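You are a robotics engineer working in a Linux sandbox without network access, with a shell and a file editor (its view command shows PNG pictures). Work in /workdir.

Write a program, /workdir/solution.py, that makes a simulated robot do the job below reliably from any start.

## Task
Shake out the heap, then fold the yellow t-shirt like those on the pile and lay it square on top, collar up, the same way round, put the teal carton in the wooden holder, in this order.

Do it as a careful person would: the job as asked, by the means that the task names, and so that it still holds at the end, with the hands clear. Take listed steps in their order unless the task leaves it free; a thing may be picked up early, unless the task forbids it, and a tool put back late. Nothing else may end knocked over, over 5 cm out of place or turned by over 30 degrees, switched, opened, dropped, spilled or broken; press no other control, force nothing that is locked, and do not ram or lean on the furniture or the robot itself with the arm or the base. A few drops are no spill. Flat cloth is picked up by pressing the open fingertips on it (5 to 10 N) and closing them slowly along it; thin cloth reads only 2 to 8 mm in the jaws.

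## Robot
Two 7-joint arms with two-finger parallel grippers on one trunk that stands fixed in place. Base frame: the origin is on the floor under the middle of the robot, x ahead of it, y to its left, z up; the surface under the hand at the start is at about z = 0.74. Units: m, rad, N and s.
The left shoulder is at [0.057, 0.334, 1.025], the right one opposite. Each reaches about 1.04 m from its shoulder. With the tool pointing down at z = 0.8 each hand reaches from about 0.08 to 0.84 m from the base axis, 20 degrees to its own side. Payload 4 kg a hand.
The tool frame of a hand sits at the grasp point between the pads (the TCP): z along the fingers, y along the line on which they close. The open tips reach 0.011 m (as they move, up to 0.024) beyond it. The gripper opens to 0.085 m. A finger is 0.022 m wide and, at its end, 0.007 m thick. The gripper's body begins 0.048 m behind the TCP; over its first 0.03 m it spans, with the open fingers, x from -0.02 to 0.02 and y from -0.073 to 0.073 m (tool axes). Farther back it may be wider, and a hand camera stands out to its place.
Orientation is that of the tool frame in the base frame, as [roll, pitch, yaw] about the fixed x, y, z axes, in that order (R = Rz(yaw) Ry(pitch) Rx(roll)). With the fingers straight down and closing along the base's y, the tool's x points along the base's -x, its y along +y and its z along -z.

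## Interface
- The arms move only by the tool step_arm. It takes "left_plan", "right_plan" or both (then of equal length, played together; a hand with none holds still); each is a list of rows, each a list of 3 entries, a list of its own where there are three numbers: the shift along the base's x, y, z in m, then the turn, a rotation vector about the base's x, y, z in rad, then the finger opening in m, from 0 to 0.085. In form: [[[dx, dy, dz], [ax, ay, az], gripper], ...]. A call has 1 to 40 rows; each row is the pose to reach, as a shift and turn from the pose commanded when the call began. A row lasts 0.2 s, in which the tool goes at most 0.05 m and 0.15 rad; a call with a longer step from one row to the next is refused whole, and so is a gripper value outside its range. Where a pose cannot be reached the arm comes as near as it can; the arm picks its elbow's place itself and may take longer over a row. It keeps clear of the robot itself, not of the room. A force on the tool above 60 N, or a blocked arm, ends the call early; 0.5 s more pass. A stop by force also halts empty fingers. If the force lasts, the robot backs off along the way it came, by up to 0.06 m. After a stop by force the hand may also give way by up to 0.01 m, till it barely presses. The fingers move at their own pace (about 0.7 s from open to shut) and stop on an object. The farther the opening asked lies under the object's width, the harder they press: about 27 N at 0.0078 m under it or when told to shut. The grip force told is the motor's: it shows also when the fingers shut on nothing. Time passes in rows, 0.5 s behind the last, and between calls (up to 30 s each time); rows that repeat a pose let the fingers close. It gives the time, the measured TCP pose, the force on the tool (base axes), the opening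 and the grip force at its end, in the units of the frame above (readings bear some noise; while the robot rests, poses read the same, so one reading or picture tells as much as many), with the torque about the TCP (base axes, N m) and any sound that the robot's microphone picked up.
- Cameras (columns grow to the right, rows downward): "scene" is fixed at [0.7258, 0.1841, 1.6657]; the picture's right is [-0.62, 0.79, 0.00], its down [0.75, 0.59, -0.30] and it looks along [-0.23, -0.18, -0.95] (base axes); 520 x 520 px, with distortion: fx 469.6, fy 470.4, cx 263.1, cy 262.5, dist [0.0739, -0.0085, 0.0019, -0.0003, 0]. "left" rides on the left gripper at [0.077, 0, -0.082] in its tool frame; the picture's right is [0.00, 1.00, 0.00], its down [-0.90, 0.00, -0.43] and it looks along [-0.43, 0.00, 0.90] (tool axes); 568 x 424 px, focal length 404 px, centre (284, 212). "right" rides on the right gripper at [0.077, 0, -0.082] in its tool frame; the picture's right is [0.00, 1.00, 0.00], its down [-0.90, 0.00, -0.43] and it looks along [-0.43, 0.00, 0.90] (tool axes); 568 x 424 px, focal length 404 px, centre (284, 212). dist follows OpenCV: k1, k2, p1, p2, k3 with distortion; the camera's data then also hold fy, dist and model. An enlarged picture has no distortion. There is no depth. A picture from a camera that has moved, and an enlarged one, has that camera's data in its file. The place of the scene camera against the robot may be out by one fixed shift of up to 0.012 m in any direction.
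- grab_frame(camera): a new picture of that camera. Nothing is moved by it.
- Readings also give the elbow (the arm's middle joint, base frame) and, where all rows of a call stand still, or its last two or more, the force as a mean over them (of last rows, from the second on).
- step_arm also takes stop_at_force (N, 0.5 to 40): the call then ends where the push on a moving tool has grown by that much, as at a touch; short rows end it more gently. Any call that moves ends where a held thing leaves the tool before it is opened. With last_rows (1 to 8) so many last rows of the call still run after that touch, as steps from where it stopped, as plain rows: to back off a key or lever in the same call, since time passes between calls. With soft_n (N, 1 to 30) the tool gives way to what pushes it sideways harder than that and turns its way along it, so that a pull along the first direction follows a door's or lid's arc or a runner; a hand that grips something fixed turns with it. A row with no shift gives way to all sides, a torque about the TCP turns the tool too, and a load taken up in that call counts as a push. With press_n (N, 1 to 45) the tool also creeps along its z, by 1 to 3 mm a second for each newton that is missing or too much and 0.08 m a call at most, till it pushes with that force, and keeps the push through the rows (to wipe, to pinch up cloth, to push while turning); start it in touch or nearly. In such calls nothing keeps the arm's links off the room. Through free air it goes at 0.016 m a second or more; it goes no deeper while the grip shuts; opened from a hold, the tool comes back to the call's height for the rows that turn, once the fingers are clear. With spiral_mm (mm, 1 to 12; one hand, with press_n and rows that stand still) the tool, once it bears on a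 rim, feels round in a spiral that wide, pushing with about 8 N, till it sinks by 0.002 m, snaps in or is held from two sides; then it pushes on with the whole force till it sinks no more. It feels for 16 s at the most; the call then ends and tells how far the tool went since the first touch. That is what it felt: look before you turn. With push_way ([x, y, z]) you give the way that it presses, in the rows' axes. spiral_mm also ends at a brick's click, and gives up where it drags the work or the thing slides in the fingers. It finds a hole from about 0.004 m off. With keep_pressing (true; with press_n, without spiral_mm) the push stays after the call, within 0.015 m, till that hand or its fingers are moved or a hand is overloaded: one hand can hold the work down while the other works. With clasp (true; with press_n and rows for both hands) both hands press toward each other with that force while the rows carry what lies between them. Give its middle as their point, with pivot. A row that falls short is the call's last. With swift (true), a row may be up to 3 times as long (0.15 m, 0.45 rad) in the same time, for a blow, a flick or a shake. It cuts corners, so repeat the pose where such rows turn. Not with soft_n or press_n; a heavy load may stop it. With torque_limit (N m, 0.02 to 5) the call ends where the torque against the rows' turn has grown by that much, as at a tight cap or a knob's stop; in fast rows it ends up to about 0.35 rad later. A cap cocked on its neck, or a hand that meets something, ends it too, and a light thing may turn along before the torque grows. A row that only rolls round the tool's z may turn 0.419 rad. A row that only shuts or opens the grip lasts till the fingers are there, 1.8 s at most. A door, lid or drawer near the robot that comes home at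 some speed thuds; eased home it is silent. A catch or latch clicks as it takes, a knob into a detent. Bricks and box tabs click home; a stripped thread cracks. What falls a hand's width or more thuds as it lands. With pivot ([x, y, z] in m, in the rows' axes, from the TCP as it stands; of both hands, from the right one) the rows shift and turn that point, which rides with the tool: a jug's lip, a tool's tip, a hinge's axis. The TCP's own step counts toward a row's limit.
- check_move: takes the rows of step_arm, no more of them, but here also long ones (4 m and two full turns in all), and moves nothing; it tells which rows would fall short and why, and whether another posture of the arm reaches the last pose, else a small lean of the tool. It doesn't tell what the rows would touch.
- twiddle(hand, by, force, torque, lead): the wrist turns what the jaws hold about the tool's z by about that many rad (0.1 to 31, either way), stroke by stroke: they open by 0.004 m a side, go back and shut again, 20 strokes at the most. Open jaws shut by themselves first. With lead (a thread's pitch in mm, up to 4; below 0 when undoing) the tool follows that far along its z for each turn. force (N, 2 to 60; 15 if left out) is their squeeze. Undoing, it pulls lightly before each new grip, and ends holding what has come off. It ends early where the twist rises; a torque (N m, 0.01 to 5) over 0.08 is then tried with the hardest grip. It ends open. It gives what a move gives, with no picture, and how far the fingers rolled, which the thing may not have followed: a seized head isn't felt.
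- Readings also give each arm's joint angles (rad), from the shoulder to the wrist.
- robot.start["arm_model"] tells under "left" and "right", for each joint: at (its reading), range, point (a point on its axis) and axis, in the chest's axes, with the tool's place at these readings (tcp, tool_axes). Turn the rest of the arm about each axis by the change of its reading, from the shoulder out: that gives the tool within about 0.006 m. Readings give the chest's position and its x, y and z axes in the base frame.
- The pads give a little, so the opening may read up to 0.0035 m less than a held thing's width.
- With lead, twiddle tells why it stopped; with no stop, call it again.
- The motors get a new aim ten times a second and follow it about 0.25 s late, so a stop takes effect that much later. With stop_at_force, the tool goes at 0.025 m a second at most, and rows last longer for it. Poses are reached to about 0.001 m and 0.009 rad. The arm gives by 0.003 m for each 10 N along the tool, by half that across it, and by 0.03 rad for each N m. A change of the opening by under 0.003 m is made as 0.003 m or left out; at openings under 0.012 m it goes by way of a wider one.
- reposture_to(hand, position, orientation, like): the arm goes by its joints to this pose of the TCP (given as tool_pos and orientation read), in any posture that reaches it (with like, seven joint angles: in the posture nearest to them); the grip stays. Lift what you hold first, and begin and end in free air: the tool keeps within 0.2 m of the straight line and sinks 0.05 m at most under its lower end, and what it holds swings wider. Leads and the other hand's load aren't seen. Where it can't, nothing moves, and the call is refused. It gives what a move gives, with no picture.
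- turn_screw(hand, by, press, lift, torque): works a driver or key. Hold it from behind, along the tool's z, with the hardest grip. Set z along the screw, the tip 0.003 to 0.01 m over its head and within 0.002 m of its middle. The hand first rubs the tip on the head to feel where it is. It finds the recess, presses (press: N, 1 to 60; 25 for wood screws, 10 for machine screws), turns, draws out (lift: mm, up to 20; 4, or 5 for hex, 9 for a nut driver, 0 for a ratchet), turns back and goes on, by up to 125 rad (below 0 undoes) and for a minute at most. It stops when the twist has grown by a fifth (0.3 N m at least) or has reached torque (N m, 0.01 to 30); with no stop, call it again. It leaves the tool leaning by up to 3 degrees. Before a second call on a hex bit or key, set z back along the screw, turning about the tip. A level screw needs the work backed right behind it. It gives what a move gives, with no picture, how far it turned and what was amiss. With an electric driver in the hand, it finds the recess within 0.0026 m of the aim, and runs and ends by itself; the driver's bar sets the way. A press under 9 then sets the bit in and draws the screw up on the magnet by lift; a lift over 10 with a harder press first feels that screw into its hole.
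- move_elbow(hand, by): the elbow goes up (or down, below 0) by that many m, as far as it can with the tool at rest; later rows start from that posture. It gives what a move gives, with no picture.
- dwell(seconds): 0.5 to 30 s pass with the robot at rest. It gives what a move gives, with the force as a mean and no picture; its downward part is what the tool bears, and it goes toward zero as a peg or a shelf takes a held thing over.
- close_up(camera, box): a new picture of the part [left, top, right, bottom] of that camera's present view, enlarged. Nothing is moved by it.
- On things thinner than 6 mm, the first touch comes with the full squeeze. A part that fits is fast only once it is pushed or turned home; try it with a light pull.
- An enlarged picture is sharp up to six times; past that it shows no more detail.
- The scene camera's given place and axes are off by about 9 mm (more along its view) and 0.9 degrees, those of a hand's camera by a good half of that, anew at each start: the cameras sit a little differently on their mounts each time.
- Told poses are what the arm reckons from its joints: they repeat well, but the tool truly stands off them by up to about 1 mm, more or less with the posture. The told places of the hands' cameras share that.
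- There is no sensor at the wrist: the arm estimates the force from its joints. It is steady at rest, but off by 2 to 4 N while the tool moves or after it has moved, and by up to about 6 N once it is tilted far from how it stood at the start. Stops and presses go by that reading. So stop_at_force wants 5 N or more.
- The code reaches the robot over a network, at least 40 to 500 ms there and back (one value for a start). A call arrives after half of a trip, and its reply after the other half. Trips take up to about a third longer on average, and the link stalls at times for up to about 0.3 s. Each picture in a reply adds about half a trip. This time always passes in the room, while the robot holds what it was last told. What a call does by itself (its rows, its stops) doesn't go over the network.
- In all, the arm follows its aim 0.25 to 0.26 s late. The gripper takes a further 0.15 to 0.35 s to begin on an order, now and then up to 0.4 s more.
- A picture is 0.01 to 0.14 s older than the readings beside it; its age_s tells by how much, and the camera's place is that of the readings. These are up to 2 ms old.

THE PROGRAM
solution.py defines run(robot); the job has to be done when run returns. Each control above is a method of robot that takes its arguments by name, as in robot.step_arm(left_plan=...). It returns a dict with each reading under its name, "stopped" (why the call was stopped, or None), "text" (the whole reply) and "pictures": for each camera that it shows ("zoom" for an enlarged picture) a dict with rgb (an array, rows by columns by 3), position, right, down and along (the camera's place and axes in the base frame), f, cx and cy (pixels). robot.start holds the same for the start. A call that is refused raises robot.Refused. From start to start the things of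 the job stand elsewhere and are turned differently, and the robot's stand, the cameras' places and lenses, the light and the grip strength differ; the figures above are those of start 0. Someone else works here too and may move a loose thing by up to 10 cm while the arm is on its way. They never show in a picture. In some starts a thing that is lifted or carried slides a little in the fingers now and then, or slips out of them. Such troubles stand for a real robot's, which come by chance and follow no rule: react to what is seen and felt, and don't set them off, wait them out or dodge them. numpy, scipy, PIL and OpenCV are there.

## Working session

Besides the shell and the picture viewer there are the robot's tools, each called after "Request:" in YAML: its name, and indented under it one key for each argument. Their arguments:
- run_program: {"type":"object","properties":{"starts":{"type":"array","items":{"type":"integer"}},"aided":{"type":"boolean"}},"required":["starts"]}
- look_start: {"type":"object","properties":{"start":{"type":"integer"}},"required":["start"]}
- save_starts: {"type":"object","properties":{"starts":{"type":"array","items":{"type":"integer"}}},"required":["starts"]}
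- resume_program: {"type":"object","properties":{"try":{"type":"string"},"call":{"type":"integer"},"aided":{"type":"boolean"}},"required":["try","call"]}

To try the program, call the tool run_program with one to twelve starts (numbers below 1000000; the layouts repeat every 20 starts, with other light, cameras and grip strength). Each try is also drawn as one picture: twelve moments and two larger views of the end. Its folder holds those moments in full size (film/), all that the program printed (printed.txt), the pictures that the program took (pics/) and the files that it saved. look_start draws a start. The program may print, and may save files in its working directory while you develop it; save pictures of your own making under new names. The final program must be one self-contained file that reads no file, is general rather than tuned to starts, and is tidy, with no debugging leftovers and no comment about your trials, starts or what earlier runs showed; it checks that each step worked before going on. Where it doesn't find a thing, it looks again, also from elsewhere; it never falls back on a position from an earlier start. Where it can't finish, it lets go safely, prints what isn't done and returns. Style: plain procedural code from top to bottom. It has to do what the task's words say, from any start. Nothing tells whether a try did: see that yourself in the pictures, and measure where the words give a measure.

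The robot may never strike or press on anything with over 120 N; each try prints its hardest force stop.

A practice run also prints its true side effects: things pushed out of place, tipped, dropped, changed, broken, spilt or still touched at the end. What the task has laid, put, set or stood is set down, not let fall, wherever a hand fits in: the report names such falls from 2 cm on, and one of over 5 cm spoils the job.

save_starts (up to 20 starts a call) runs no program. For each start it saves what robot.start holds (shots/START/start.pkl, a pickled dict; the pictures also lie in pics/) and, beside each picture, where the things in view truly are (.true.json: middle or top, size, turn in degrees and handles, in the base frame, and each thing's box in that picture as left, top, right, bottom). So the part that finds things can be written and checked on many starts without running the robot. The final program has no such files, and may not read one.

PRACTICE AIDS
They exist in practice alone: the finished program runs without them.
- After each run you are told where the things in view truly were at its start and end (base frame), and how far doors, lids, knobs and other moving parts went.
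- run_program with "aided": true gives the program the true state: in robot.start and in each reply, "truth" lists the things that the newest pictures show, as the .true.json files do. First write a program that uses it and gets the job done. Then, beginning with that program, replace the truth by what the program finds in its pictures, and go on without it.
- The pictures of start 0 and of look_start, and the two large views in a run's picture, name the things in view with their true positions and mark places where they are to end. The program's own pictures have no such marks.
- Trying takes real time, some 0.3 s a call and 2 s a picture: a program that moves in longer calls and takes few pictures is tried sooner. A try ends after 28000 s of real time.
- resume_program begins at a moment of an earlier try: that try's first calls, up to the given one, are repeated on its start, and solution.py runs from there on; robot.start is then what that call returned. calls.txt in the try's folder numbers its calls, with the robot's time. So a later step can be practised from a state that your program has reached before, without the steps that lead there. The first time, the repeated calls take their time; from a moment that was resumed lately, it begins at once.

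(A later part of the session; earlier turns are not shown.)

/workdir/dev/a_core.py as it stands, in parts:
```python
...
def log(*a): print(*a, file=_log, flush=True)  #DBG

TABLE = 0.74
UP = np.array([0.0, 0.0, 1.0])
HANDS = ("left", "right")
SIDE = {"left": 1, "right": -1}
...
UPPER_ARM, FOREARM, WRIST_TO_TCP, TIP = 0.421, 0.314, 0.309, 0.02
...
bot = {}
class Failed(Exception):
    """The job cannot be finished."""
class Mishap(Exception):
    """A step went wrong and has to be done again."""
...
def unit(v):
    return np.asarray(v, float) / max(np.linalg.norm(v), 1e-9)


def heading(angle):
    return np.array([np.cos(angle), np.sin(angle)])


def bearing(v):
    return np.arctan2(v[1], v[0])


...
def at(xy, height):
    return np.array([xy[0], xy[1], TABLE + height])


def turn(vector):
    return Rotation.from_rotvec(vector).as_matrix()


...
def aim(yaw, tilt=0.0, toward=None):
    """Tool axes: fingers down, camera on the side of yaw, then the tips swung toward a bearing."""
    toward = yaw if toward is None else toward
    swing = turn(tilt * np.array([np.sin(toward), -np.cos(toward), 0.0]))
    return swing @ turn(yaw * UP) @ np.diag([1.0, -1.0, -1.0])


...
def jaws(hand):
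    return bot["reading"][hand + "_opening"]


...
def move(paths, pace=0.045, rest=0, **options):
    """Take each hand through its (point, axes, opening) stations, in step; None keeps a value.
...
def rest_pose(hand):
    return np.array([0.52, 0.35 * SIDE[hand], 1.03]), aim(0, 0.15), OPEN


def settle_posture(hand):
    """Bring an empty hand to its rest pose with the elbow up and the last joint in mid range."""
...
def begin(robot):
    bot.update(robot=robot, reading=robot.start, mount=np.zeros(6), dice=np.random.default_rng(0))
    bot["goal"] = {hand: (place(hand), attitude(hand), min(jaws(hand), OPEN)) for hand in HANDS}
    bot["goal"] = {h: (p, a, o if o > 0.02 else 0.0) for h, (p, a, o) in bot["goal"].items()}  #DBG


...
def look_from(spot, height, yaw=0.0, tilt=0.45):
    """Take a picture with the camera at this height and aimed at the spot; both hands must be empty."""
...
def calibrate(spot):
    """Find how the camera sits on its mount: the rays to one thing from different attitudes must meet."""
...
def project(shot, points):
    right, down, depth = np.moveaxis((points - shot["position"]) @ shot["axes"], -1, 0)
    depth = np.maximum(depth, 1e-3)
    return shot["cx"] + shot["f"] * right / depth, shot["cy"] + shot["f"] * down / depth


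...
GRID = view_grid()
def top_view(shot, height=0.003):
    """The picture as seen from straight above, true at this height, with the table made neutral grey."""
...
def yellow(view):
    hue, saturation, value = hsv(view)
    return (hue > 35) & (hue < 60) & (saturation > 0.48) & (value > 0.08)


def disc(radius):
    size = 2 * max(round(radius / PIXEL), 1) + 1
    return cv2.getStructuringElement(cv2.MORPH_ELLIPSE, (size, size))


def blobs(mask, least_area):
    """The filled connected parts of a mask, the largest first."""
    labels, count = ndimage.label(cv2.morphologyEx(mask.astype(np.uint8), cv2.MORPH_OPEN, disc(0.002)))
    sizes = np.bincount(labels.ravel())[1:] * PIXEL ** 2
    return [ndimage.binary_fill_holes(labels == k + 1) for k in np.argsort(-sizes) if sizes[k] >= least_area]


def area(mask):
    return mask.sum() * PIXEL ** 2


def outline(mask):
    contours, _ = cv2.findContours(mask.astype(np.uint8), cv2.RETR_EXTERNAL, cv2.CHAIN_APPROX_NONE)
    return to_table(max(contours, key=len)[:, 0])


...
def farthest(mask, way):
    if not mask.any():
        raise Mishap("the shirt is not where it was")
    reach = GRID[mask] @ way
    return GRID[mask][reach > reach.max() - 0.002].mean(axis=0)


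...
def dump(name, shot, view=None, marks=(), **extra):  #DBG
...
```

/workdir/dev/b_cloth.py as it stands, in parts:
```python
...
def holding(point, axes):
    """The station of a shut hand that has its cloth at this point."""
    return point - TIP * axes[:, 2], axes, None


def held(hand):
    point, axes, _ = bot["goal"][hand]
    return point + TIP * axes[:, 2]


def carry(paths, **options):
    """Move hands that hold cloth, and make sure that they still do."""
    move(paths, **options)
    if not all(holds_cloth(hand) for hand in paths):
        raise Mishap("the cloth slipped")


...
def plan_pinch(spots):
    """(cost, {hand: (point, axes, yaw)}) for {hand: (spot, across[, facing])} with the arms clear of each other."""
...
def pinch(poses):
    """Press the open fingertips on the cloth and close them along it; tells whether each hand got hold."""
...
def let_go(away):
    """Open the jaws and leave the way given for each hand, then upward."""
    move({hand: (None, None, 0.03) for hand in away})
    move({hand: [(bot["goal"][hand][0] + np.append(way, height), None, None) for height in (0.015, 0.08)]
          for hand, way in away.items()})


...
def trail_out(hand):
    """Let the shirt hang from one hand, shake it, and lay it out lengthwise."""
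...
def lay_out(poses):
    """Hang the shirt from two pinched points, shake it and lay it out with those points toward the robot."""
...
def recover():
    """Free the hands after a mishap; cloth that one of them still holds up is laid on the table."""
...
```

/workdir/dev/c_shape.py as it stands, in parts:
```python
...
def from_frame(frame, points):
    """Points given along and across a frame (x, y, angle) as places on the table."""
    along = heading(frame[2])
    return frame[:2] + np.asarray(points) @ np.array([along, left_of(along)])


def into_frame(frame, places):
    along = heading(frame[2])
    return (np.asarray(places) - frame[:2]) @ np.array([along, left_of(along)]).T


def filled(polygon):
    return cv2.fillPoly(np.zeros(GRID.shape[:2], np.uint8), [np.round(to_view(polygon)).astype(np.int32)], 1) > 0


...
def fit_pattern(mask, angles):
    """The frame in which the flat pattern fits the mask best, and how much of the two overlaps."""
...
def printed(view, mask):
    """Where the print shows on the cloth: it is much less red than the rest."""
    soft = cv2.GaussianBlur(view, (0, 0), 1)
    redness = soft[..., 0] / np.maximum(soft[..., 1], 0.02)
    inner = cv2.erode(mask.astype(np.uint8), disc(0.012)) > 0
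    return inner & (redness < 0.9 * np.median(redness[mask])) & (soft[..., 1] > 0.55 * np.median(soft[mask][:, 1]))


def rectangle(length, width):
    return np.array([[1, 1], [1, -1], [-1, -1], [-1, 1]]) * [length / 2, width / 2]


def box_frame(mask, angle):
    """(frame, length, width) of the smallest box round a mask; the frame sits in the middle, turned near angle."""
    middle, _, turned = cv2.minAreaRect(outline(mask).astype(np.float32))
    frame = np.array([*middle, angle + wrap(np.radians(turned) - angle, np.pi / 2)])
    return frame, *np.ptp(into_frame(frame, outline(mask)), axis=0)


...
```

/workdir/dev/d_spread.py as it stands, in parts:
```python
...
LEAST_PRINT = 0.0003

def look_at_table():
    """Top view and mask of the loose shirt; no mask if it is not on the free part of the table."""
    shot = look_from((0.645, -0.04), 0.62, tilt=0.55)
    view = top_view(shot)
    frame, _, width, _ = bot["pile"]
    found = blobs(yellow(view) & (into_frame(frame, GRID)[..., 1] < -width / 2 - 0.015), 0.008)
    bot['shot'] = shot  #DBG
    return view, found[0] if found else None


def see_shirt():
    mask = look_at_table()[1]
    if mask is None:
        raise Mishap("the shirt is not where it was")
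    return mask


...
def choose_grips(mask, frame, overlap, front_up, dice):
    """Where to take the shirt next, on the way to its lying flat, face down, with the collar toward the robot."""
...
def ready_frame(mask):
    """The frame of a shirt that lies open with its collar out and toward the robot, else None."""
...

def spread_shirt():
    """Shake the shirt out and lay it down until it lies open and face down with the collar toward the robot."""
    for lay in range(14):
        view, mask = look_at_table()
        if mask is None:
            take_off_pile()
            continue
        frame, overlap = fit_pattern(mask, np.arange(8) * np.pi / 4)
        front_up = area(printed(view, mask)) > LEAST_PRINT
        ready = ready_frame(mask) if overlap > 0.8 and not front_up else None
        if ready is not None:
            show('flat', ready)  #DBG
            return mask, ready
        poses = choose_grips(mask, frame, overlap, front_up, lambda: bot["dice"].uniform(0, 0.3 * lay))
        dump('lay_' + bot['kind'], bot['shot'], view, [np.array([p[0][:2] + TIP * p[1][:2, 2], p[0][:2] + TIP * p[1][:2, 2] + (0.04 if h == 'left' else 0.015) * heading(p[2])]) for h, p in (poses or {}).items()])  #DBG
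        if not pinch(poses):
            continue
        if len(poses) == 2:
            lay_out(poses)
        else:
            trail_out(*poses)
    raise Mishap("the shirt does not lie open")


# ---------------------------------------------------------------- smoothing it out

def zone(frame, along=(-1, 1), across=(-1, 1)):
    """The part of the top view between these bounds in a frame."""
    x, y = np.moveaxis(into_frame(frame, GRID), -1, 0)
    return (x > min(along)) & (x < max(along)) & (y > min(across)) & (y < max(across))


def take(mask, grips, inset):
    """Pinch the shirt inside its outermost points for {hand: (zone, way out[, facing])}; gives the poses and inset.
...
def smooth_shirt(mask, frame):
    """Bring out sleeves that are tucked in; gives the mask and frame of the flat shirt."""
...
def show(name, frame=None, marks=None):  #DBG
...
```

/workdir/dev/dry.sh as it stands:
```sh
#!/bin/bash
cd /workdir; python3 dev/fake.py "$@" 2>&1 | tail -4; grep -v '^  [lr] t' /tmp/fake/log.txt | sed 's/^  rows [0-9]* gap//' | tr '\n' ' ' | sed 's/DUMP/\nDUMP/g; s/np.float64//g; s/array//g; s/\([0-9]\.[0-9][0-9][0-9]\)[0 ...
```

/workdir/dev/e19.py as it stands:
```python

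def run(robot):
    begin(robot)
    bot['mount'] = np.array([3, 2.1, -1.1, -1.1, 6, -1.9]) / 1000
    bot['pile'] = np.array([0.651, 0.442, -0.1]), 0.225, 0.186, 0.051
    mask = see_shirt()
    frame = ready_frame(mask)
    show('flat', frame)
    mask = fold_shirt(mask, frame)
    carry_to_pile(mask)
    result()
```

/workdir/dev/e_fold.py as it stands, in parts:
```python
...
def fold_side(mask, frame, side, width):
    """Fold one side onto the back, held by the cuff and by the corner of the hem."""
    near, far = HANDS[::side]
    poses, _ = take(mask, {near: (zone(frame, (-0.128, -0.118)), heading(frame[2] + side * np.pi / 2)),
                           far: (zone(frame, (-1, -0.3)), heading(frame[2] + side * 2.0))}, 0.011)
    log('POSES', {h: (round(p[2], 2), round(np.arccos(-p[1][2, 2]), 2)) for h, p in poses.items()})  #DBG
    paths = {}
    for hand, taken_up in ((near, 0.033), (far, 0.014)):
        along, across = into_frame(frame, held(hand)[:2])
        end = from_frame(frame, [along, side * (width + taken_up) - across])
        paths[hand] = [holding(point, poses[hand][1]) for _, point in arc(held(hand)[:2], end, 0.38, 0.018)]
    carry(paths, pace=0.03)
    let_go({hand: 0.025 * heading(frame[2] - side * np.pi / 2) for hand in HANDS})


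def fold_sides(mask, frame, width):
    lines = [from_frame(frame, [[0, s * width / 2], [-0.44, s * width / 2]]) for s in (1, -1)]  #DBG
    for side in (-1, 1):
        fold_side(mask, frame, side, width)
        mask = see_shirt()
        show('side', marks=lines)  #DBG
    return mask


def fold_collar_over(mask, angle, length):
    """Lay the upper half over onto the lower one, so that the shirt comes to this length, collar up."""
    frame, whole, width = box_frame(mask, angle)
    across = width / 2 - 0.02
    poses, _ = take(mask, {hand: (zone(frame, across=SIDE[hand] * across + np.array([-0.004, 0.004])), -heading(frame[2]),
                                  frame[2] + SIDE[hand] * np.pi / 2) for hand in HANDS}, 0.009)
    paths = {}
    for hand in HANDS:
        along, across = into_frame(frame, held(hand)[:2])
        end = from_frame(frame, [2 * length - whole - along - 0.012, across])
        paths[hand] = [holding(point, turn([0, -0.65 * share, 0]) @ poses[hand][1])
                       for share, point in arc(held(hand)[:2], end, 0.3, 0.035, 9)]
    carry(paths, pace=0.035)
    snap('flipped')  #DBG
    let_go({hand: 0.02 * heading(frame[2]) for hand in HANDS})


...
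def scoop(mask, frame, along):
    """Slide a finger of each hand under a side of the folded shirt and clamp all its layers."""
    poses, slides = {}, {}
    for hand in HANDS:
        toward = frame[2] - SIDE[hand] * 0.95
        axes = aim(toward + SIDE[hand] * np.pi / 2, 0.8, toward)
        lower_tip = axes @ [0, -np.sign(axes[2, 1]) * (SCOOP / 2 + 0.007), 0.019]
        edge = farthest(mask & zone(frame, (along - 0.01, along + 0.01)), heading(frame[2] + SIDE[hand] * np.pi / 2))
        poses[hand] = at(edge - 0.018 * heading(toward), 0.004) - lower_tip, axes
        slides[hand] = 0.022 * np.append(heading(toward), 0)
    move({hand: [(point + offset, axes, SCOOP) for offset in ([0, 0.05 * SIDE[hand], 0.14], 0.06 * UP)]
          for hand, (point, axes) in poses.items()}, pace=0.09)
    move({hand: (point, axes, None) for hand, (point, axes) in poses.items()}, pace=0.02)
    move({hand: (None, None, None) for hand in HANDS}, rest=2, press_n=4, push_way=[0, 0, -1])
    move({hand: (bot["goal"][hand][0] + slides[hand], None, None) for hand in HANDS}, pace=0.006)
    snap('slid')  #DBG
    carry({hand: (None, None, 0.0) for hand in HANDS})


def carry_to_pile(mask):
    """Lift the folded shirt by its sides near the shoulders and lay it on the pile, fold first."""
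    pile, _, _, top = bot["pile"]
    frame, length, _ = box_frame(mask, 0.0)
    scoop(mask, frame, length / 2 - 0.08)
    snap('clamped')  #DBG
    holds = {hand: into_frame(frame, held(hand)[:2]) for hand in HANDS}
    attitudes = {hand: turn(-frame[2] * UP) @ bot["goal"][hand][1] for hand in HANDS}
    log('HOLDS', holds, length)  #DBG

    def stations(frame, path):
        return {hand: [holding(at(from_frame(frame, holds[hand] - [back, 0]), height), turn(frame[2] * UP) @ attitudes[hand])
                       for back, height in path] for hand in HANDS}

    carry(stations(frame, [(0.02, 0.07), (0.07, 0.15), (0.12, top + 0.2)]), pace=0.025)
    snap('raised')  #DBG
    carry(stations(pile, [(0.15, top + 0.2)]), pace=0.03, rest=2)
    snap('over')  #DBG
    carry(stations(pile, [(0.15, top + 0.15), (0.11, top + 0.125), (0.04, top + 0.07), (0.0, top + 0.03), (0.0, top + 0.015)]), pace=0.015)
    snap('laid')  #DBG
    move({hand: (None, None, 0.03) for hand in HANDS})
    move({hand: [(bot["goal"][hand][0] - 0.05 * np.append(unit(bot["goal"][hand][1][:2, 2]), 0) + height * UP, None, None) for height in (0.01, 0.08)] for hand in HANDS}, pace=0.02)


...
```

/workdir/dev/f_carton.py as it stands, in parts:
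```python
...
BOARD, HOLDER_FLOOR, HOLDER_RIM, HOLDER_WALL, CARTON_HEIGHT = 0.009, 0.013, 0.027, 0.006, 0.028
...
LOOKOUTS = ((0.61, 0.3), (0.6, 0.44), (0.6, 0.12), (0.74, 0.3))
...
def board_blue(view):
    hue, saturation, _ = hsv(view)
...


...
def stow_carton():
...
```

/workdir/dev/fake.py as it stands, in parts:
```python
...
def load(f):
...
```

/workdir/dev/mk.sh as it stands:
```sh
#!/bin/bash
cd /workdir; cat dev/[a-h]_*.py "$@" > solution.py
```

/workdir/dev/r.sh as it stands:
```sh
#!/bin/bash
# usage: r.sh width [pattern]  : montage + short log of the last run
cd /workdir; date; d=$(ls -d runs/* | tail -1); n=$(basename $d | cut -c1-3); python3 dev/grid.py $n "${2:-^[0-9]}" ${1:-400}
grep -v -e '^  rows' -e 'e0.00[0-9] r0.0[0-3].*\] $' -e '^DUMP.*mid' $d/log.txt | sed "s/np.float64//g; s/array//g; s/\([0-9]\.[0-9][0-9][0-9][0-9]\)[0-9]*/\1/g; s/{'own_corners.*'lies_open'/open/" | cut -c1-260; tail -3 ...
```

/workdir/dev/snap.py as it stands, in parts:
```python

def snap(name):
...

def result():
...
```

```bash
cd /workdir; bash dev/r.sh 400 | head -1; grep -v '^  rows' $(ls -d runs/* | tail -1)/log.txt | sed 's/ \[[-0-9., ]*\] $//' | cut -c1-260
```

```text
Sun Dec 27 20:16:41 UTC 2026
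  l t=316.1 w3 [0.869 0.071 0.84 ] e0.000 r0.00 0.0505 [-2.1, -1.7, -2.4]
  r t=316.1 w3 [ 0.879 -0.152  0.84 ] e0.001 r0.01 0.0505 [1.2, 0.3, 0.3]
  l t=317.7 w8 [0.868 0.071 0.78 ] e0.000 r0.00 0.0505 [-2.4, -0.2, -1.8]
  r t=317.7 w8 [ 0.879 -0.152  0.78 ] e0.001 r0.01 0.0505 [2.0, -0.9, 1.5]
  l t=319.1 w4 [0.869 0.071 0.777] e0.004 r0.00 0.0505 [-3.3, -0.1, 3.0]
  r t=319.1 w4 [ 0.879 -0.152  0.777] e0.003 r0.01 0.0505 [1.6, -1.0, 1.5]
  l t=320.8 w6 [0.882 0.055 0.776] e0.002 r0.01 0.0505 [-3.3, 1.4, 4.7]
  r t=320.8 w6 [ 0.89  -0.133  0.777] e0.001 r0.01 0.0505 [1.1, -0.9, 0.1]
slid [[[0.94, 0.01, 0.76], [0.926, -0.141, 0.742], [0.801, -0.076, 0.762], [0.836, -0.058, 0.747]], [0.942, -0.036, 0.75], 0.783]
  l t=323.2 w19 [0.882 0.053 0.773] e0.003 r0.00 0.0043 [-1.8, -2.0, -1.4]
  r t=323.2 w19 [ 0.891 -0.133  0.778] e0.002 r0.00 0.0051 [1.3, -0.7, 0.4]
clamped [[[0.941, 0.015, 0.757], [0.93, -0.136, 0.747], [0.804, -0.076, 0.763], [0.839, -0.058, 0.747]], [0.939, -0.034, 0.758], 0.793]
HOLDS {'left': array([0.04509518, 0.08155308]), 'right': array([ 0.04693687, -0.08232411])} 0.21893185013521027
  l t=327.7 w37 [0.763 0.05  1.002] e0.003 r0.00 0.0043 [-2.7, -2.4, -0.2]
  r t=327.7 w37 [ 0.771 -0.138  1.006] e0.002 r0.00 0.0051 [2.0, -1.0, 0.2]
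raised [[[0.808, 0.025, 0.932], [0.803, -0.143, 0.971], [0.725, -0.089, 0.931], [0.753, -0.05, 0.93]], [0.817, -0.04, 0.969], 1.018]
  l t=333.9 w53 [0.548 0.546 1.002] e0.003 r0.00 0.0043 [-1.8, -0.1, -1.8]
  r t=333.9 w53 [0.531 0.36  1.006] e0.001 r0.01 0.0051 [2.6, -1.1, 1.4]
over [[[0.59, 0.516, 0.933], [0.561, 0.35, 0.97], [0.493, 0.414, 0.93], [0.525, 0.449, 0.93]], [0.589, 0.451, 0.967], 1.018]
  l t=339.2 w41 [0.697 0.531 0.818] e0.002 r0.00 0.0043 [-3.3, -2.3, 0.8]
  r t=339.2 w41 [0.68  0.345 0.822] e0.002 r0.01 0.0051 [0.5, -1.3, 2.8]
laid [[[0.684, 0.503, 0.792], [0.708, 0.342, 0.79], [0.599, 0.4, 0.801], [0.627, 0.44, 0.817]], [0.74, 0.436, 0.793], 0.844]
  l t=341.5 w20 [0.696 0.531 0.817] e0.003 r0.00 0.0308 [-1.3, -2.0, 0.0]
  r t=341.5 w20 [0.68  0.344 0.821] e0.001 r0.01 0.0305 [0.8, -1.2, 2.7]
  l t=343.7 w15 [0.671 0.575 0.896] e0.004 r0.00 0.0305 [-3.1, -0.1, -1.6]
  r t=343.7 w15 [0.647 0.308 0.902] e0.002 r0.01 0.0305 [1.3, -0.7, 0.3]
  l t=346.5 w2 [0.583 0.42  1.13 ] e0.003 r0.00 0.0853 [-1.4, -0.9, -0.1]
  r t=346.5 w2 [ 0.52  -0.35   1.032] e0.002 r0.01 0.0853 [0.4, -0.2, -0.5]
DUMP 06_pile {'own_corners': [[0.681, 0.504, 0.793], [0.708, 0.343, 0.791], [0.598, 0.4, 0.798], [0.625, 0.44, 0.817]], 'neck': [0.735, 0.432, 0.792], 'lies_open': 0.29, 'top_z': 0.837}
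RESULT {'corners': [[-0.098, -0.109], [0.077, -0.099], [0.061, 0.101], [-0.096, 0.098]], 'own_corners': [[0.024, 0.065], [0.067, -0.093], [-0.049, -0.047], [-0.026, -0.005]], 'neck': [0.085, -0.002]} 0.837
```

View /workdir/view/m.jpg

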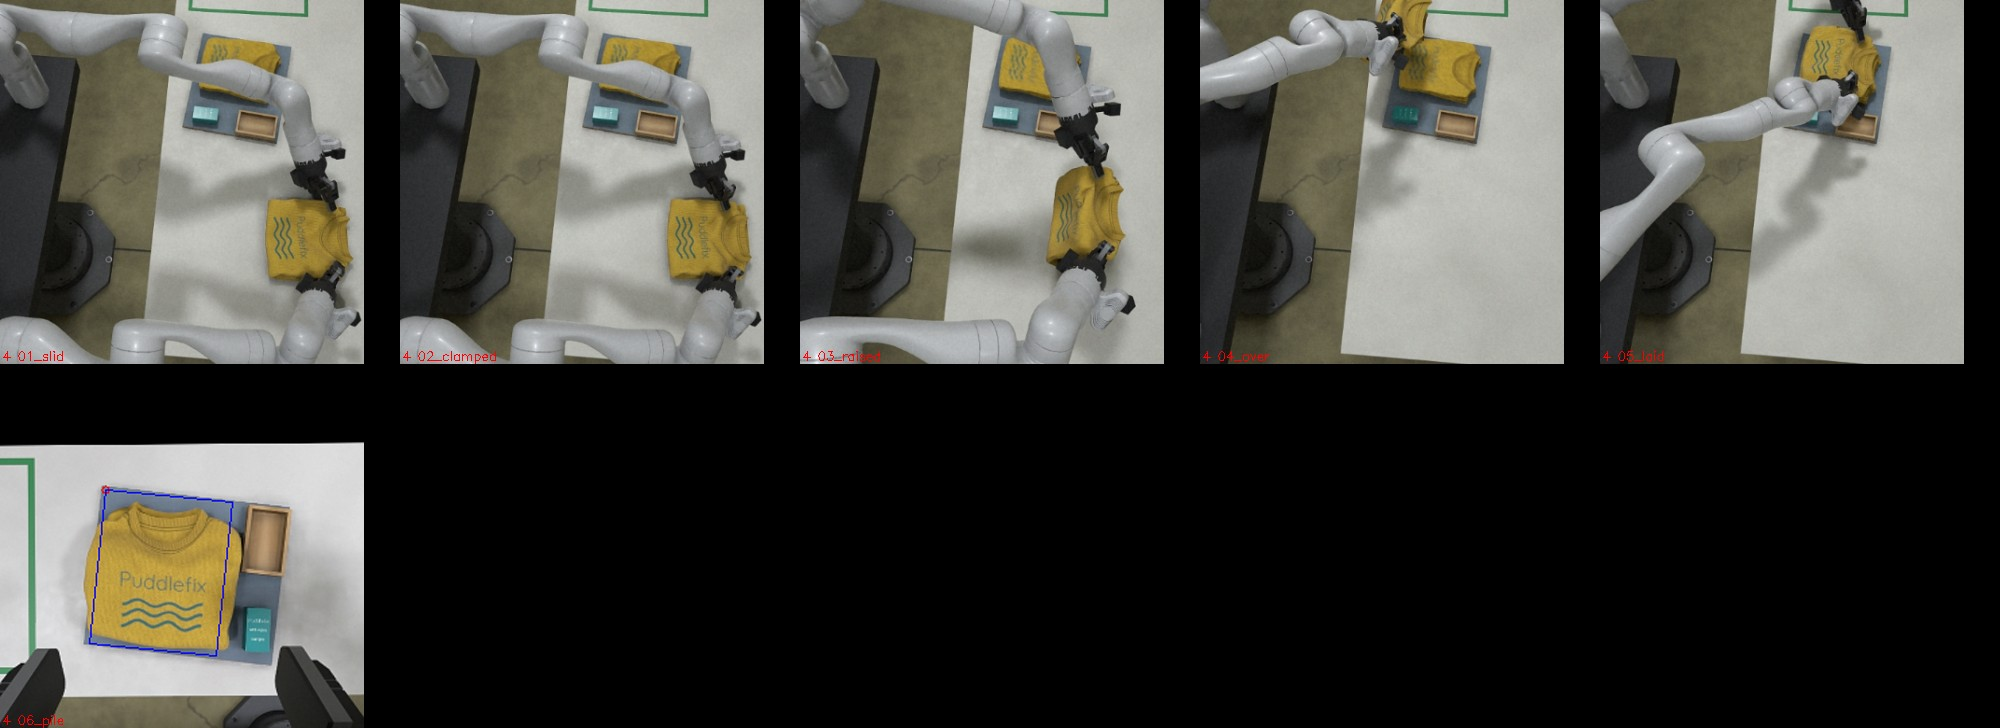

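```bash
cd /workdir; python3 - <<'EOF'
E='dev/e_fold.py'
s=open(E).read()
def sub(a,b):
    global s
    assert a in s,a
    s=s.replace(a,b,1)
sub("((near, 0.033), (far, 0.014))","((near, 0.018), (far, 0.004))")
i=s.index("    paths = {}\n    for hand in HANDS:\n        along, across = into_frame(frame, held(hand)[:2])\n        end = from_frame(frame, [2 * length"); j=s.index("    snap('flipped')")
s=s[:i]+'''    start, end = np.mean([into_frame(frame, held(hand)[:2])[0] for hand in HANDS]), 2 * length - whole / 2 - 0.085
    path = ((start - 0.005, 0.04, 0), (start - 0.03, 0.1, 0), (start + 0.04, 0.125, 0.1), (start + 0.15, 0.125, 0.25),
            (end - 0.08, 0.1, 0.4), (end - 0.02, 0.06, 0.5), (end, 0.035, 0.5))
    carry({hand: [holding(at(from_frame(frame, [along, SIDE[hand] * across]), height), turn([0, -pitch, 0]) @ poses[hand][1])
                  for along, height, pitch in path] for hand in HANDS}, pace=0.035)
'''+s[j:]
sub("slides[hand] = 0.022 *","slides[hand] = 0.028 *")
sub("scoop(mask, frame, length / 2 - 0.08)","scoop(mask, frame, length / 2 - 0.095)")
sub('''    carry(stations(pile, [(0.15, top + 0.2)]), pace=0.03, rest=2)''','''    carry(stations(pile, [(0.165, top + 0.2)]), pace=0.03, rest=2)''')
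sub('''[(0.15, top + 0.15), (0.11, top + 0.125), (0.04, top + 0.07), (0.0, top + 0.03), (0.0, top + 0.015)]''','''[(0.165, top + 0.15), (0.12, top + 0.12), (0.04, top + 0.065), (-0.012, top + 0.035), (-0.004, top + 0.015)]''')
sub('''    mask = see_shirt()
    show('folded')''','''    see_shirt()
    mask = blobs(yellow(top_view(bot['shot'], 0.015)) & (GRID[..., 1] < 0.25), 0.01)[0]
    show('folded')''')
open(E,'w').write(s)
EOF
sed -i 's/0.225, 0.186, 0.051/0.229, 0.186, 0.051/' dev/e19.py
bash dev/mk.sh dev/snap.py dev/e19.py; bash dev/dry.sh runs/025_start4/01_flat.pkl runs/025_start4/02_side.pkl runs/025_start4/03_side.pkl runs/025_start4/05_folded.pkl | cut -c1-100;  grep rows /tmp/fake/log.txt | tr '\n' ' '
```

```text
ok 0.6647958755493164
 0.187 READY angle 0.07 body 0.991 misfit 0.001 along -0.005 across -0.006 turn -0.03 beyond 0.020 
DUMP 01_flat   0.021  0.021  0.033 POSES {'right': ((0.52), (0.5)), 'left': ((-0.36), (0.6))}  0.012
DUMP 02_side   0.025  0.025  0.042 POSES {'left': ((-0.23), (0.8)), 'right': ((0.5), (0.8))}  0.020 
DUMP 03_side  STRIP (([ 0.724, -0.063,  6.383]), (0.440), (0.200))  0.037  0.037  0.037  0.037 flipp
DUMP 05_folded  FOLDED (([ 0.847, -0.043,  0.016]), (0.219), (0.210)) None  0.173  0.173  0.173  0.1
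DUMP 11_pile  
  rows 15 gap 0.187   rows 8 gap 0.021   rows 3 gap 0.021   rows 2 gap 0.033   rows 13 gap 0.012   rows 1 gap 0.115   rows 3 gap 0.109   rows 8 gap 0.109   rows 7 gap 0.025   rows 3 gap 0.025   rows 2 gap 0.042   rows 12 gap 0.020   rows 1 gap 0.133   rows 3 gap 0.130   rows 8 gap 0.119   rows 9 gap 0.037   rows 3 gap 0.037   rows 2 gap 0.037   rows 18 gap 0.037   rows 1 gap 0.044   rows 3 gap 0.044   rows 9 gap 0.060   rows 9 gap 0.173   rows 3 gap 0.173   rows 3 gap 0.173   rows 5 gap 0.127   rows 1 gap 0.127   rows 11 gap 0.127   rows 21 gap 0.127   rows 22 gap 0.127   rows 1 gap 0.127   rows 7 gap 0.127   rows 10 gap 0.209 
```

Request:
resume_program:
  try: "020_start4"
  call: 105
  aided: true

```text
start 4: the program ran to its end; ended at 351 s after 44 calls; force stops 0; side effects: none; picture: runs/027_start4/film.png
truly, at the start (base frame, m): yellow t-shirt middle [0.656, 0.073, 0.772], its own corners (two of the hem, then the upper outer ends) [[0.66, -0.006, 0.741], [0.651, 0.066, 0.741], [0.754, 0.123, 0.741], [0.579, 0.019, 0.741]], the middle of its top edge [0.678, 0.157, 0.745], 20% lying open; teal carton middle [0.562, 0.289, 0.763], turned -93.0 degrees; wooden holder top [0.706, 0.272, 0.753], turned -97.0 degrees; folded yellow t-shirt middle [0.651, 0.442, 0.78], turned -96.0 degrees; pile board middle [0.651, 0.401, 0.753], turned -97.0 degrees; folded yellow t-shirt middle [0.661, 0.439, 0.759], turned -98.0 degrees
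truly, at the end (base frame, m): yellow t-shirt middle [0.648, 0.435, 0.807], its own corners (two of the hem, then the upper outer ends) [[0.727, 0.474, 0.792], [0.705, 0.337, 0.791], [0.637, 0.425, 0.797], [0.651, 0.404, 0.815]], the middle of its top edge [0.749, 0.427, 0.792], 26% lying open; teal carton middle [0.562, 0.289, 0.763], turned -93.0 degrees; wooden holder top [0.706, 0.272, 0.753], turned -97.0 degrees; folded yellow t-shirt middle [0.65, 0.442, 0.78], turned -96.0 degrees; folded yellow t-shirt middle [0.661, 0.439, 0.759], turned -98.0 degrees; pile board middle [0.651, 0.401, 0.753], turned -97.0 degrees
```

```bash
cd /workdir; bash dev/r.sh 400 '(side|folded|raised|pile)'
```

```text
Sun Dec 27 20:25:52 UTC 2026
READY angle 0.07 body 0.992 misfit 0.0017 along -0.005 across -0.006 turn -0.03 beyond 0.021
DUMP 01_flat open: 0.93, 'top_z': 0.762}
POSES {'right': ((0.07), (0.6)), 'left': ((-0.66), (0.7))}
DUMP 02_side open: 0.75, 'top_z': 0.767}
POSES {'left': ((-0.23), (0.8)), 'right': ((0.5), (0.8))}
DUMP 03_side open: 0.51, 'top_z': 0.775}
STRIP (([ 0.7226, -0.0595,  6.4315]), (0.4438), (0.1889))
flipped [[[0.887, 0.009, 0.752], [0.889, -0.13, 0.743], [0.792, -0.069, 0.745], [0.811, -0.081, 0.756]], [0.867, -0.034, 0.774], 0.788]
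DUMP 05_folded open: 0.27, 'top_z': 0.782}
FOLDED (([ 0.8082, -0.0433,  0.1973 ]), (0.2172), (0.1910)) {'name': 'yellow t-shirt', 'centre': [0.797, -0.051, 0.754], 'corners': [[0.694, 0.031, 0.754], [0.724, -0.15, 0.762], [0.916, -0.115, 0.76], [0.882, 0.059, 0.742]], 'top_z': 0.782, 'own_corners': [[0
slid [[[0.89, 0.008, 0.751], [0.885, -0.127, 0.742], [0.792, -0.068, 0.745], [0.81, -0.081, 0.758]], [0.905, -0.033, 0.747], 0.783]
clamped [[[0.889, 0.01, 0.752], [0.879, -0.129, 0.745], [0.796, -0.067, 0.747], [0.813, -0.079, 0.763]], [0.9, -0.031, 0.748], 0.791]
HOLDS {'left': ([0.0310, 0.0653]), 'right': ([ 0.0317, -0.0679])} 0.2172
raised [[[0.764, -0.01, 0.947], [0.761, -0.153, 0.974], [0.686, -0.08, 0.948], [0.695, -0.098, 0.991]], [0.78, -0.055, 0.962], 1.017]
over [[[0.573, 0.492, 0.946], [0.529, 0.355, 0.973], [0.479, 0.447, 0.947], [0.482, 0.427, 0.99]], [0.576, 0.444, 0.962], 1.016]
laid [[[0.726, 0.474, 0.792], [0.7, 0.335, 0.797], [0.636, 0.425, 0.796], [0.651, 0.406, 0.812]], [0.748, 0.427, 0.798], 0.839]
DUMP 11_pile open: 0.26, 'top_z': 0.832}
RESULT {'corners': [[-0.084, -0.1], [0.105, -0.091], [0.095, 0.074], [-0.079, 0.093]], 'own_corners': [[0.072, 0.039], [0.064, -0.099], [-0.012, -0.018], [0.004, -0.038]], 'neck': [0.099, -0.005]} 0.832
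147 347.2 s step_arm
```

View /workdir/view/m.jpg

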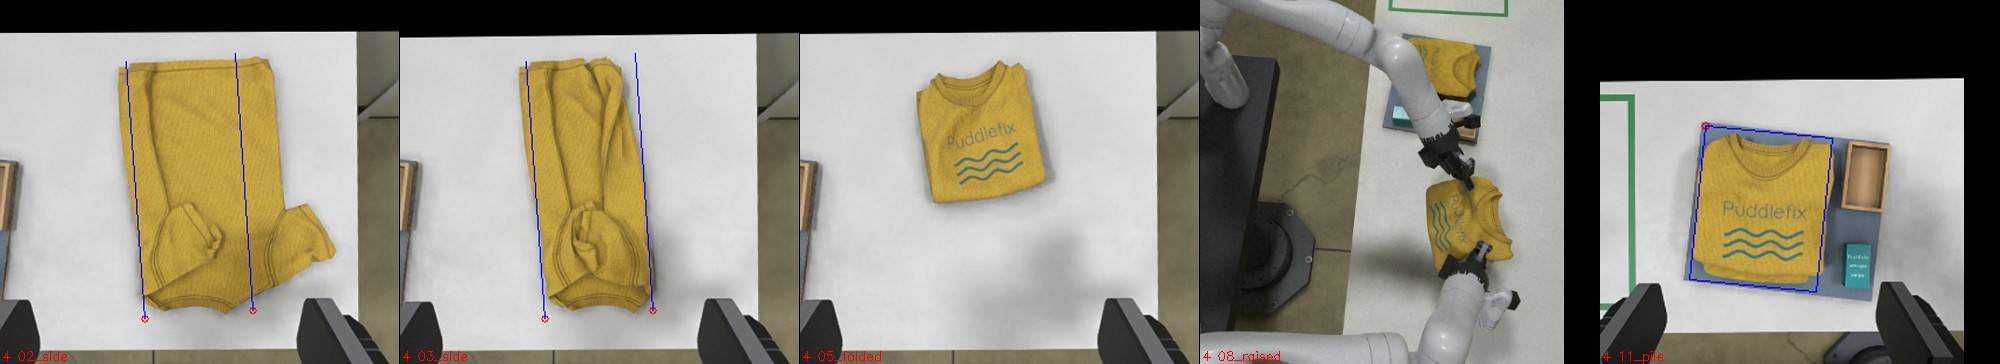

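```bash
cd /workdir; cat > dev/e_fold.py <<'EOF'


# ---------------------------------------------------------------- folding

def arc(start, end, rise):
    """The way of an edge that is folded over from one spot to another."""
    return [at(start + (0.25 - 0.25 * np.cos(np.pi * share) + 0.5 * share) * (end - start),
               rise * np.linalg.norm(end - start) * np.sin(np.pi * share) + 0.018 * share)
            for share in np.linspace(0, 1, 7)[1:]]


def fold_side(mask, frame, side, width):
    """Fold one side onto the back, held by the cuff and by the corner of the hem."""
    near, far = HANDS[::side]
    poses, _ = take(mask, {near: (zone(frame, (-0.128, -0.118)), heading(frame[2] + side * np.pi / 2)),
                           far: (zone(frame, (-1, -0.3)), heading(frame[2] + side * 2.0))}, 0.011)
    log('POSES', {h: (round(p[2], 2), round(np.arccos(-p[1][2, 2]), 2), jaws(h)) for h, p in poses.items()})  #DBG
    paths = {}
    for hand, taken_up, rise in ((near, 0.02, 0.39), (far, 0.01, 0.6)):
        along, across = into_frame(frame, held(hand)[:2])
        end = from_frame(frame, [along, side * (width + taken_up) - across])
        paths[hand] = [holding(point, poses[hand][1]) for point in arc(held(hand)[:2], end, rise)]
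    carry(paths, pace=0.03)
    let_go({hand: 0.025 * heading(frame[2] - side * np.pi / 2) for hand in HANDS})


def fold_collar_over(mask, frame, length):
    """Draw the shirt nearer by its shoulders and lay the upper half over the lower, so that it comes to this length."""
    upper, lower = (GRID[mask & zone(frame, along)].mean(axis=0) for along in ((-0.12, -0.03), (-0.42, -0.3)))
    frame = np.append(upper, bearing(lower - upper))
    hem = into_frame(frame, farthest(mask & zone(frame, across=(-0.03, 0.03)), heading(frame[2])))[0]
    poses, _ = take(mask, {hand: (zone(frame, across=SIDE[hand] * np.array([0.066, 0.074])), -heading(frame[2]),
                                  frame[2] + SIDE[hand] * np.pi / 2) for hand in HANDS}, 0.009)
    start = np.mean([into_frame(frame, held(hand)[:2])[0] for hand in HANDS])
    end = hem + 2 * length - 0.515
    log('COLLAR', frame, start, hem, end, [jaws(h) for h in HANDS])  #DBG
    path = ((start - 0.01, 0.04, 0), (start - 0.08, 0.1, 0), (start, 0.125, 0.1), (start + 0.12, 0.125, 0.25),
            (end - 0.08, 0.1, 0.4), (end - 0.02, 0.06, 0.5), (end, 0.035, 0.5))
    carry({hand: [holding(at(from_frame(frame, [along, SIDE[hand] * 0.07]), height), turn([0, -pitch, 0]) @ poses[hand][1])
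                  for along, height, pitch in path] for hand in HANDS}, pace=0.035)
    let_go({hand: 0.02 * heading(frame[2]) for hand in HANDS})


def fold_shirt(mask, frame):
    _, length, width, _ = bot["pile"]
    for side in (-1, 1):
        fold_side(mask, frame, side, width)
        mask = see_shirt()
        show('side', marks=[from_frame(frame, [[0, s * width / 2], [-0.44, s * width / 2]]) for s in (1, -1)])  #DBG
        log('STICKS', side, (side * into_frame(frame, GRID[mask])[:, 1]).max() - width / 2)  #DBG
        if (side * into_frame(frame, GRID[mask])[:, 1]).max() > width / 2 + 0.03:
            raise Mishap("a side did not stay folded")
    fold_collar_over(mask, frame, length)


def see_folded():
    """Mask, frame and length of the folded shirt, which has to be square, of the pile's size and print up."""
    _, pile_length, pile_width, _ = bot["pile"]
    view, mask = look_at_table(0.015)
    if mask is None or area(printed(view, mask)) < LEAST_PRINT:
        raise Mishap("the front is not on top")
    frame, length, width = box_frame(mask, 0.0)
    off_centre = into_frame(frame, GRID[printed(view, mask)].mean(axis=0))[1]
    dump('folded', bot['shot'], view, [from_frame(frame, rectangle(length, width)[[0, 1, 2, 3, 0]])])  #DBG
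    log('FOLDED', frame, length, width, area(mask) / length / width, off_centre, truly(frame))  #DBG
    if (abs(length - pile_length) > 0.03 or abs(width - pile_width) > 0.03 or abs(off_centre) > 0.025
            or area(mask) < 0.8 * length * width):
        raise Mishap("the fold is not neat")
    return mask, frame, length


def truly(frame):  #DBG
    t = bot['truth'].get('yellow t-shirt')  #DBG
    return t and ({k: np.round(into_frame(frame, np.array(t[k])[..., :2]), 3).tolist() for k in ('corners', 'own_corners', 'neck')}, t['top_z'])  #DBG


# ---------------------------------------------------------------- the pile

SCOOP = 0.05


def height_of(shots, mask):
    """The height at which two pictures agree best over a part of the top view."""
    reds = [cv2.GaussianBlur(shot["rgb"][..., 0].astype(np.float32), (0, 0), 1) for shot in shots]

    def agreement(height):
        points = np.column_stack([GRID[mask], np.full(mask.sum(), TABLE + height)])
        return np.corrcoef([ndimage.map_coordinates(red, project(shot, points)[::-1], order=1)
                            for red, shot in zip(reds, shots)])[0, 1]

    return max(np.arange(0.01, 0.15, 0.001), key=agreement)


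def board_mask(view):
    """The blue board on which the pile lies, with all that stands on it."""
    board = blobs(cv2.morphologyEx(board_blue(view).astype(np.uint8), cv2.MORPH_CLOSE, disc(0.02)), 0.01)
    return filled(cv2.convexHull(outline(board[0]).astype(np.float32))[:, 0]) if board else GRID[..., 0] < 0


def pile_mask(view):
    board = board_mask(view)
    stacks = [mask for mask in blobs(yellow(view), 0.02) if board[mask].mean() > 0.6]
    return stacks[0] if stacks else None


def survey_pile():
    """Note the pile's frame (toward the collar), length, width and height, and where its board lies."""
    for spot in LOOKOUTS:
        shots = [look_from(spot, 0.5)]
        mask = pile_mask(top_view(shots[0], 0.04))
        if mask is None:
            continue
        shots.append(look_from(GRID[mask].mean(axis=0) - [0.03, 0], 0.5))
        height = height_of(shots, cv2.erode(mask.astype(np.uint8), disc(0.03)) > 0)
        view = top_view(shots[1], height - 0.008)
        mask = pile_mask(view)
        if mask is not None and printed(view, mask).any():
            found = box_frame(mask, bearing(GRID[mask].mean(axis=0) - GRID[printed(view, mask)].mean(axis=0)))
            bot["pile"] = *found, height
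            bot["board"] = board_mask(top_view(shots[1], BOARD)) | zone(found[0], across=(-found[2] / 2 - 0.015, 1))
            dump('pile', shots[1], view, [from_frame(found[0], rectangle(*found[1:])[[0, 1, 2, 3, 0]])], pile=1, other=shots[0])  #DBG
            log('PILE', found, height, bot['truth'].get('folded yellow t-shirt'))  #DBG
            return
    raise Failed("the pile is nowhere to be seen")


def scoop(mask, frame, along):
    """Slide a finger of each hand under a side of the folded shirt and clamp all its layers."""
    poses, slides = {}, {}
    for hand in HANDS:
        toward = frame[2] - SIDE[hand] * 0.95
        axes = aim(toward + SIDE[hand] * np.pi / 2, 0.8, toward)
        lower_tip = axes @ [0, -np.sign(axes[2, 1]) * (SCOOP / 2 + 0.007), 0.019]
        edge = farthest(mask & zone(frame, (along - 0.01, along + 0.01)), heading(frame[2] + SIDE[hand] * np.pi / 2))
        poses[hand] = at(edge - 0.018 * heading(toward), 0.004) - lower_tip, axes
        slides[hand] = 0.026 * np.append(heading(toward), 0)
    move({hand: [(point + offset, axes, SCOOP) for offset in ([0, 0.05 * SIDE[hand], 0.14], 0.06 * UP)]
          for hand, (point, axes) in poses.items()}, pace=0.09)
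    move({hand: (point, axes, None) for hand, (point, axes) in poses.items()}, pace=0.02)
    move({hand: (None, None, None) for hand in HANDS}, rest=2, press_n=4, push_way=[0, 0, -1])
    move({hand: (bot["goal"][hand][0] + slides[hand], None, None) for hand in HANDS}, pace=0.006)
    carry({hand: (None, None, 0.0) for hand in HANDS})


def carry_to_pile(mask, frame, length):
    """Lift the folded shirt by its sides below the shoulders and lay it on the pile, fold first."""
    pile, _, _, top = bot["pile"]
    scoop(mask, frame, length / 2 - 0.095)
    holds = {hand: into_frame(frame, held(hand)[:2]) for hand in HANDS}
    attitudes = {hand: turn(-frame[2] * UP) @ bot["goal"][hand][1] for hand in HANDS}
    log('HOLDS', holds, length, [jaws(h) for h in HANDS])  #DBG

    def stations(frame, path):
        return {hand: [holding(at(from_frame(frame, holds[hand] - [back, 0]), height), turn(frame[2] * UP) @ attitudes[hand])
                       for back, height in path] for hand in HANDS}

    carry(stations(frame, [(0.02, 0.07), (0.07, 0.15), (0.12, top + 0.205)]), pace=0.025)
    carry(stations(pile, [(0.165, top + 0.205)]), pace=0.03, rest=2)
    carry(stations(pile, [(0.165, top + 0.155), (0.12, top + 0.125), (0.04, top + 0.07), (-0.008, top + 0.04),
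                          (0.0, top + 0.02)]), pace=0.015)
    move({hand: (None, None, 0.03) for hand in HANDS})
    move({hand: [(point + np.append(-0.05 * unit(axes[:2, 2]), height), None, None) for height in (0.01, 0.08)]
          for hand, (point, axes, _) in bot["goal"].items()}, pace=0.02)


def look_at_pile():
    """Two pictures of the pile, the second from straight above."""
    return [look_from(bot["pile"][0][:2] - offset, 0.5) for offset in ([0.03, 0.12], [0.03, 0])]


def lies_on_pile():
    """Whether the shirt lies flat and square on the pile, with its print in the middle."""
    pile, length, width, top = bot["pile"]
    shots = look_at_pile()
    height = height_of(shots, filled(from_frame(pile, rectangle(length - 0.08, width - 0.06))))
    view = top_view(shots[1], top + 0.015)
    mask = pile_mask(view)
    dump('done', shots[1], view, [from_frame(pile, rectangle(length, width)[[0, 1, 2, 3, 0]])], pile=1, other=shots[0], frame=bot['pile'])  #DBG
    if mask is None or area(printed(view, mask)) < LEAST_PRINT:
        return False
    beyond = (abs(into_frame(pile, GRID[mask])) - [length / 2, width / 2]).max()
    along, across = into_frame(pile, GRID[printed(view, mask)].mean(axis=0))
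    log('DONE beyond %.3f print %.3f %.3f height %.3f' % (beyond, along, across, height - top), truly(pile))  #DBG
    return 0.012 < height - top < 0.06 and beyond < 0.025 and abs(across) < 0.025 and along < 0


def take_off_pile():
    """Pinch the shirt where it lies highest on the pile and lay it out on the table again."""
    pile, length, width, top = bot["pile"]
    shots = look_at_pile()
    spots = [from_frame(pile, [along * length, across * width]) for along in (-0.3, 0, 0.3) for across in (-0.25, 0.25)]
    heights = [height_of(shots, np.linalg.norm(GRID - spot, axis=2) < 0.03) for spot in spots]
    log('OFFPILE', np.round(heights, 3), top)  #DBG
    if max(heights) < top + 0.01:
        raise Mishap("the shirt is nowhere to be seen")
    if pinch(plan_pinch({"left": (at(spots[np.argmax(heights)], top + 0.015), heading(np.pi / 2))})[1]):
        trail_out("left")
EOF
cat > dev/h_run.py <<'EOF'


# ---------------------------------------------------------------- the job

def fold_onto_pile():
    """Shake the shirt out until it lies ready, fold it and lay it on the pile; start over where a step goes wrong."""
    troubled = False
    for attempt in range(24):
        if bot["reading"]["time"] > 800: break  #DBG
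        try:
            if troubled:
                recover()
            troubled = False
            view, mask = look_at_table()
            if mask is None:
                take_off_pile()
                continue
            frame = shake_out_or_accept(view, mask, attempt)
            if frame is None:
                continue
            fold_shirt(*smooth_shirt(mask, frame))
            carry_to_pile(*see_folded())
            if lies_on_pile():
                return
            log('NOT NEAT'); return  #DBG
            take_off_pile()
        except Mishap as mishap:
            log('MISHAP', mishap, bot['reading']['time'])  #DBG
            troubled = True
    raise Failed("the t-shirt would not be folded neatly")


def run(robot):
    begin(robot)
    to_do = ["the t-shirt is not folded on the pile", "the carton is not in the holder"]
    try:
        for hand in HANDS:
            settle_posture(hand)
        calibrate(LOOKOUTS[0])
        survey_pile()
        fold_onto_pile()
        to_do.pop(0)
        stow_carton()
        to_do.pop(0)
    except (Failed, Mishap, robot.Refused) as trouble:
        print(f"Not done, as {trouble}: {'; '.join(to_do)}.")
    move({hand: rest_pose(hand) for hand in HANDS})
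EOF
python3 - <<'EOF'
def sub(f, a, b):
    s=open(f).read(); assert a in s, (f,a); open(f,'w').write(s.replace(a,b,1))
D='/workdir/dev/d_spread.py'
sub(D,'def look_at_table():','def look_at_table(height=0.003):')
sub(D,'''    view = top_view(shot)
    frame, _, width, _ = bot["pile"]
    found = blobs(yellow(view) & (into_frame(frame, GRID)[..., 1] < -width / 2 - 0.015), 0.008)
''','''    view = top_view(shot, height)
    found = blobs(yellow(view) & ~bot["board"], 0.004)
''')
s=open(D).read()
i=s.index('def spread_shirt'); j=s.index('# ---------------------------------------------------------------- smoothing')
s=s[:i]+'''def shake_out_or_accept(view, mask, attempt):
    """The shirt's frame if it lies ready for folding; else it is shaken out and laid down once more."""
    frame, overlap = fit_pattern(mask, np.arange(8) * np.pi / 4)
    front_up = area(printed(view, mask)) > LEAST_PRINT
    ready = ready_frame(mask) if overlap > 0.8 and not front_up else None
    if ready is not None:
        show('flat', ready)  #DBG
        return ready
    poses = choose_grips(mask, frame, overlap, front_up, lambda: bot["dice"].uniform(0, 0.3 * attempt))
    dump('lay_' + bot['kind'], bot['shot'], view, [np.array([p[0][:2] + TIP * p[1][:2, 2], p[0][:2] + TIP * p[1][:2, 2] + (0.04 if h == 'left' else 0.015) * heading(p[2])]) for h, p in (poses or {}).items()])  #DBG
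    if pinch(poses):
        lay_out(poses) if len(poses) == 2 else trail_out(*poses)
    return None


'''+s[j:]
open(D,'w').write(s)
EOF
cat > dev/e23.py <<'EOF'

def run(robot):
    begin(robot)
    bot['mount'] = np.array([3, 2.1, -1.1, -1.1, 6, -1.9]) / 1000
    survey_pile()
    fold_onto_pile()
EOF
bash dev/mk.sh dev/e23.py; python3 - <<'EOF'
import pickle
d=pickle.load(open('/workdir/runs/021_start4/01_pile.pkl','rb')); pickle.dump(dict(shot=d['other']),open('/tmp/p0.pkl','wb'))
EOF
bash dev/dry.sh /tmp/p0.pkl runs/021_start4/01_pile.pkl runs/027_start4/01_flat.pkl runs/027_start4/02_side.pkl runs/027_start4/03_side.pkl runs/027_start4/05_folded.pkl runs/027_start4/11_pile.pkl
```

```text
ok 0.8321287631988525
 0.376  0.519 
DUMP 01_pile  PILE (([ 0.647  ,  0.440, -0.092]), (0.220), (0.182)) 0.046 None  0.187 READY angle 0.07 body 0.991 misfit 0.001 along -0.004 across -0.006 turn -0.03 beyond 0.020 
DUMP 02_flat  SLEEVES [(0.994), (0.949)]  0.021  0.021  0.033 POSES {'right': ((0.52), (0.5), 0.003), 'left': ((-0.36), (0.6), 0.003)}  0.017  0.117  0.112  0.112 
DUMP 03_side  STICKS -1 0.017  0.025  0.025  0.043 POSES {'left': ((-0.23), (0.8), 0.003), 'right': ((0.5), (0.8), 0.003)}  0.027  0.135  0.133  0.121 
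DUMP 04_side  STICKS 1 0.006  0.041  0.041  0.041 COLLAR [ 0.577 -0.080  0.148] -0.048 0.361 0.288 [0.003, 0.003]  0.041  0.053  0.053  0.065 
DUMP 05_folded  FOLDED [ 0.806 -0.046  0.197] 0.217 0.191 0.914 -0.008 None  0.152  0.152  0.152  0.109  0.109 HOLDS {'left': ([0.031, 0.066]), 'right': ([ 0.033, -0.069])} 0.217 [0.003, 0.003]  0.109  0.108  0.109  0.109  0.109  0.191  0.540 
DUMP 06_done  NOT NEAT 
```

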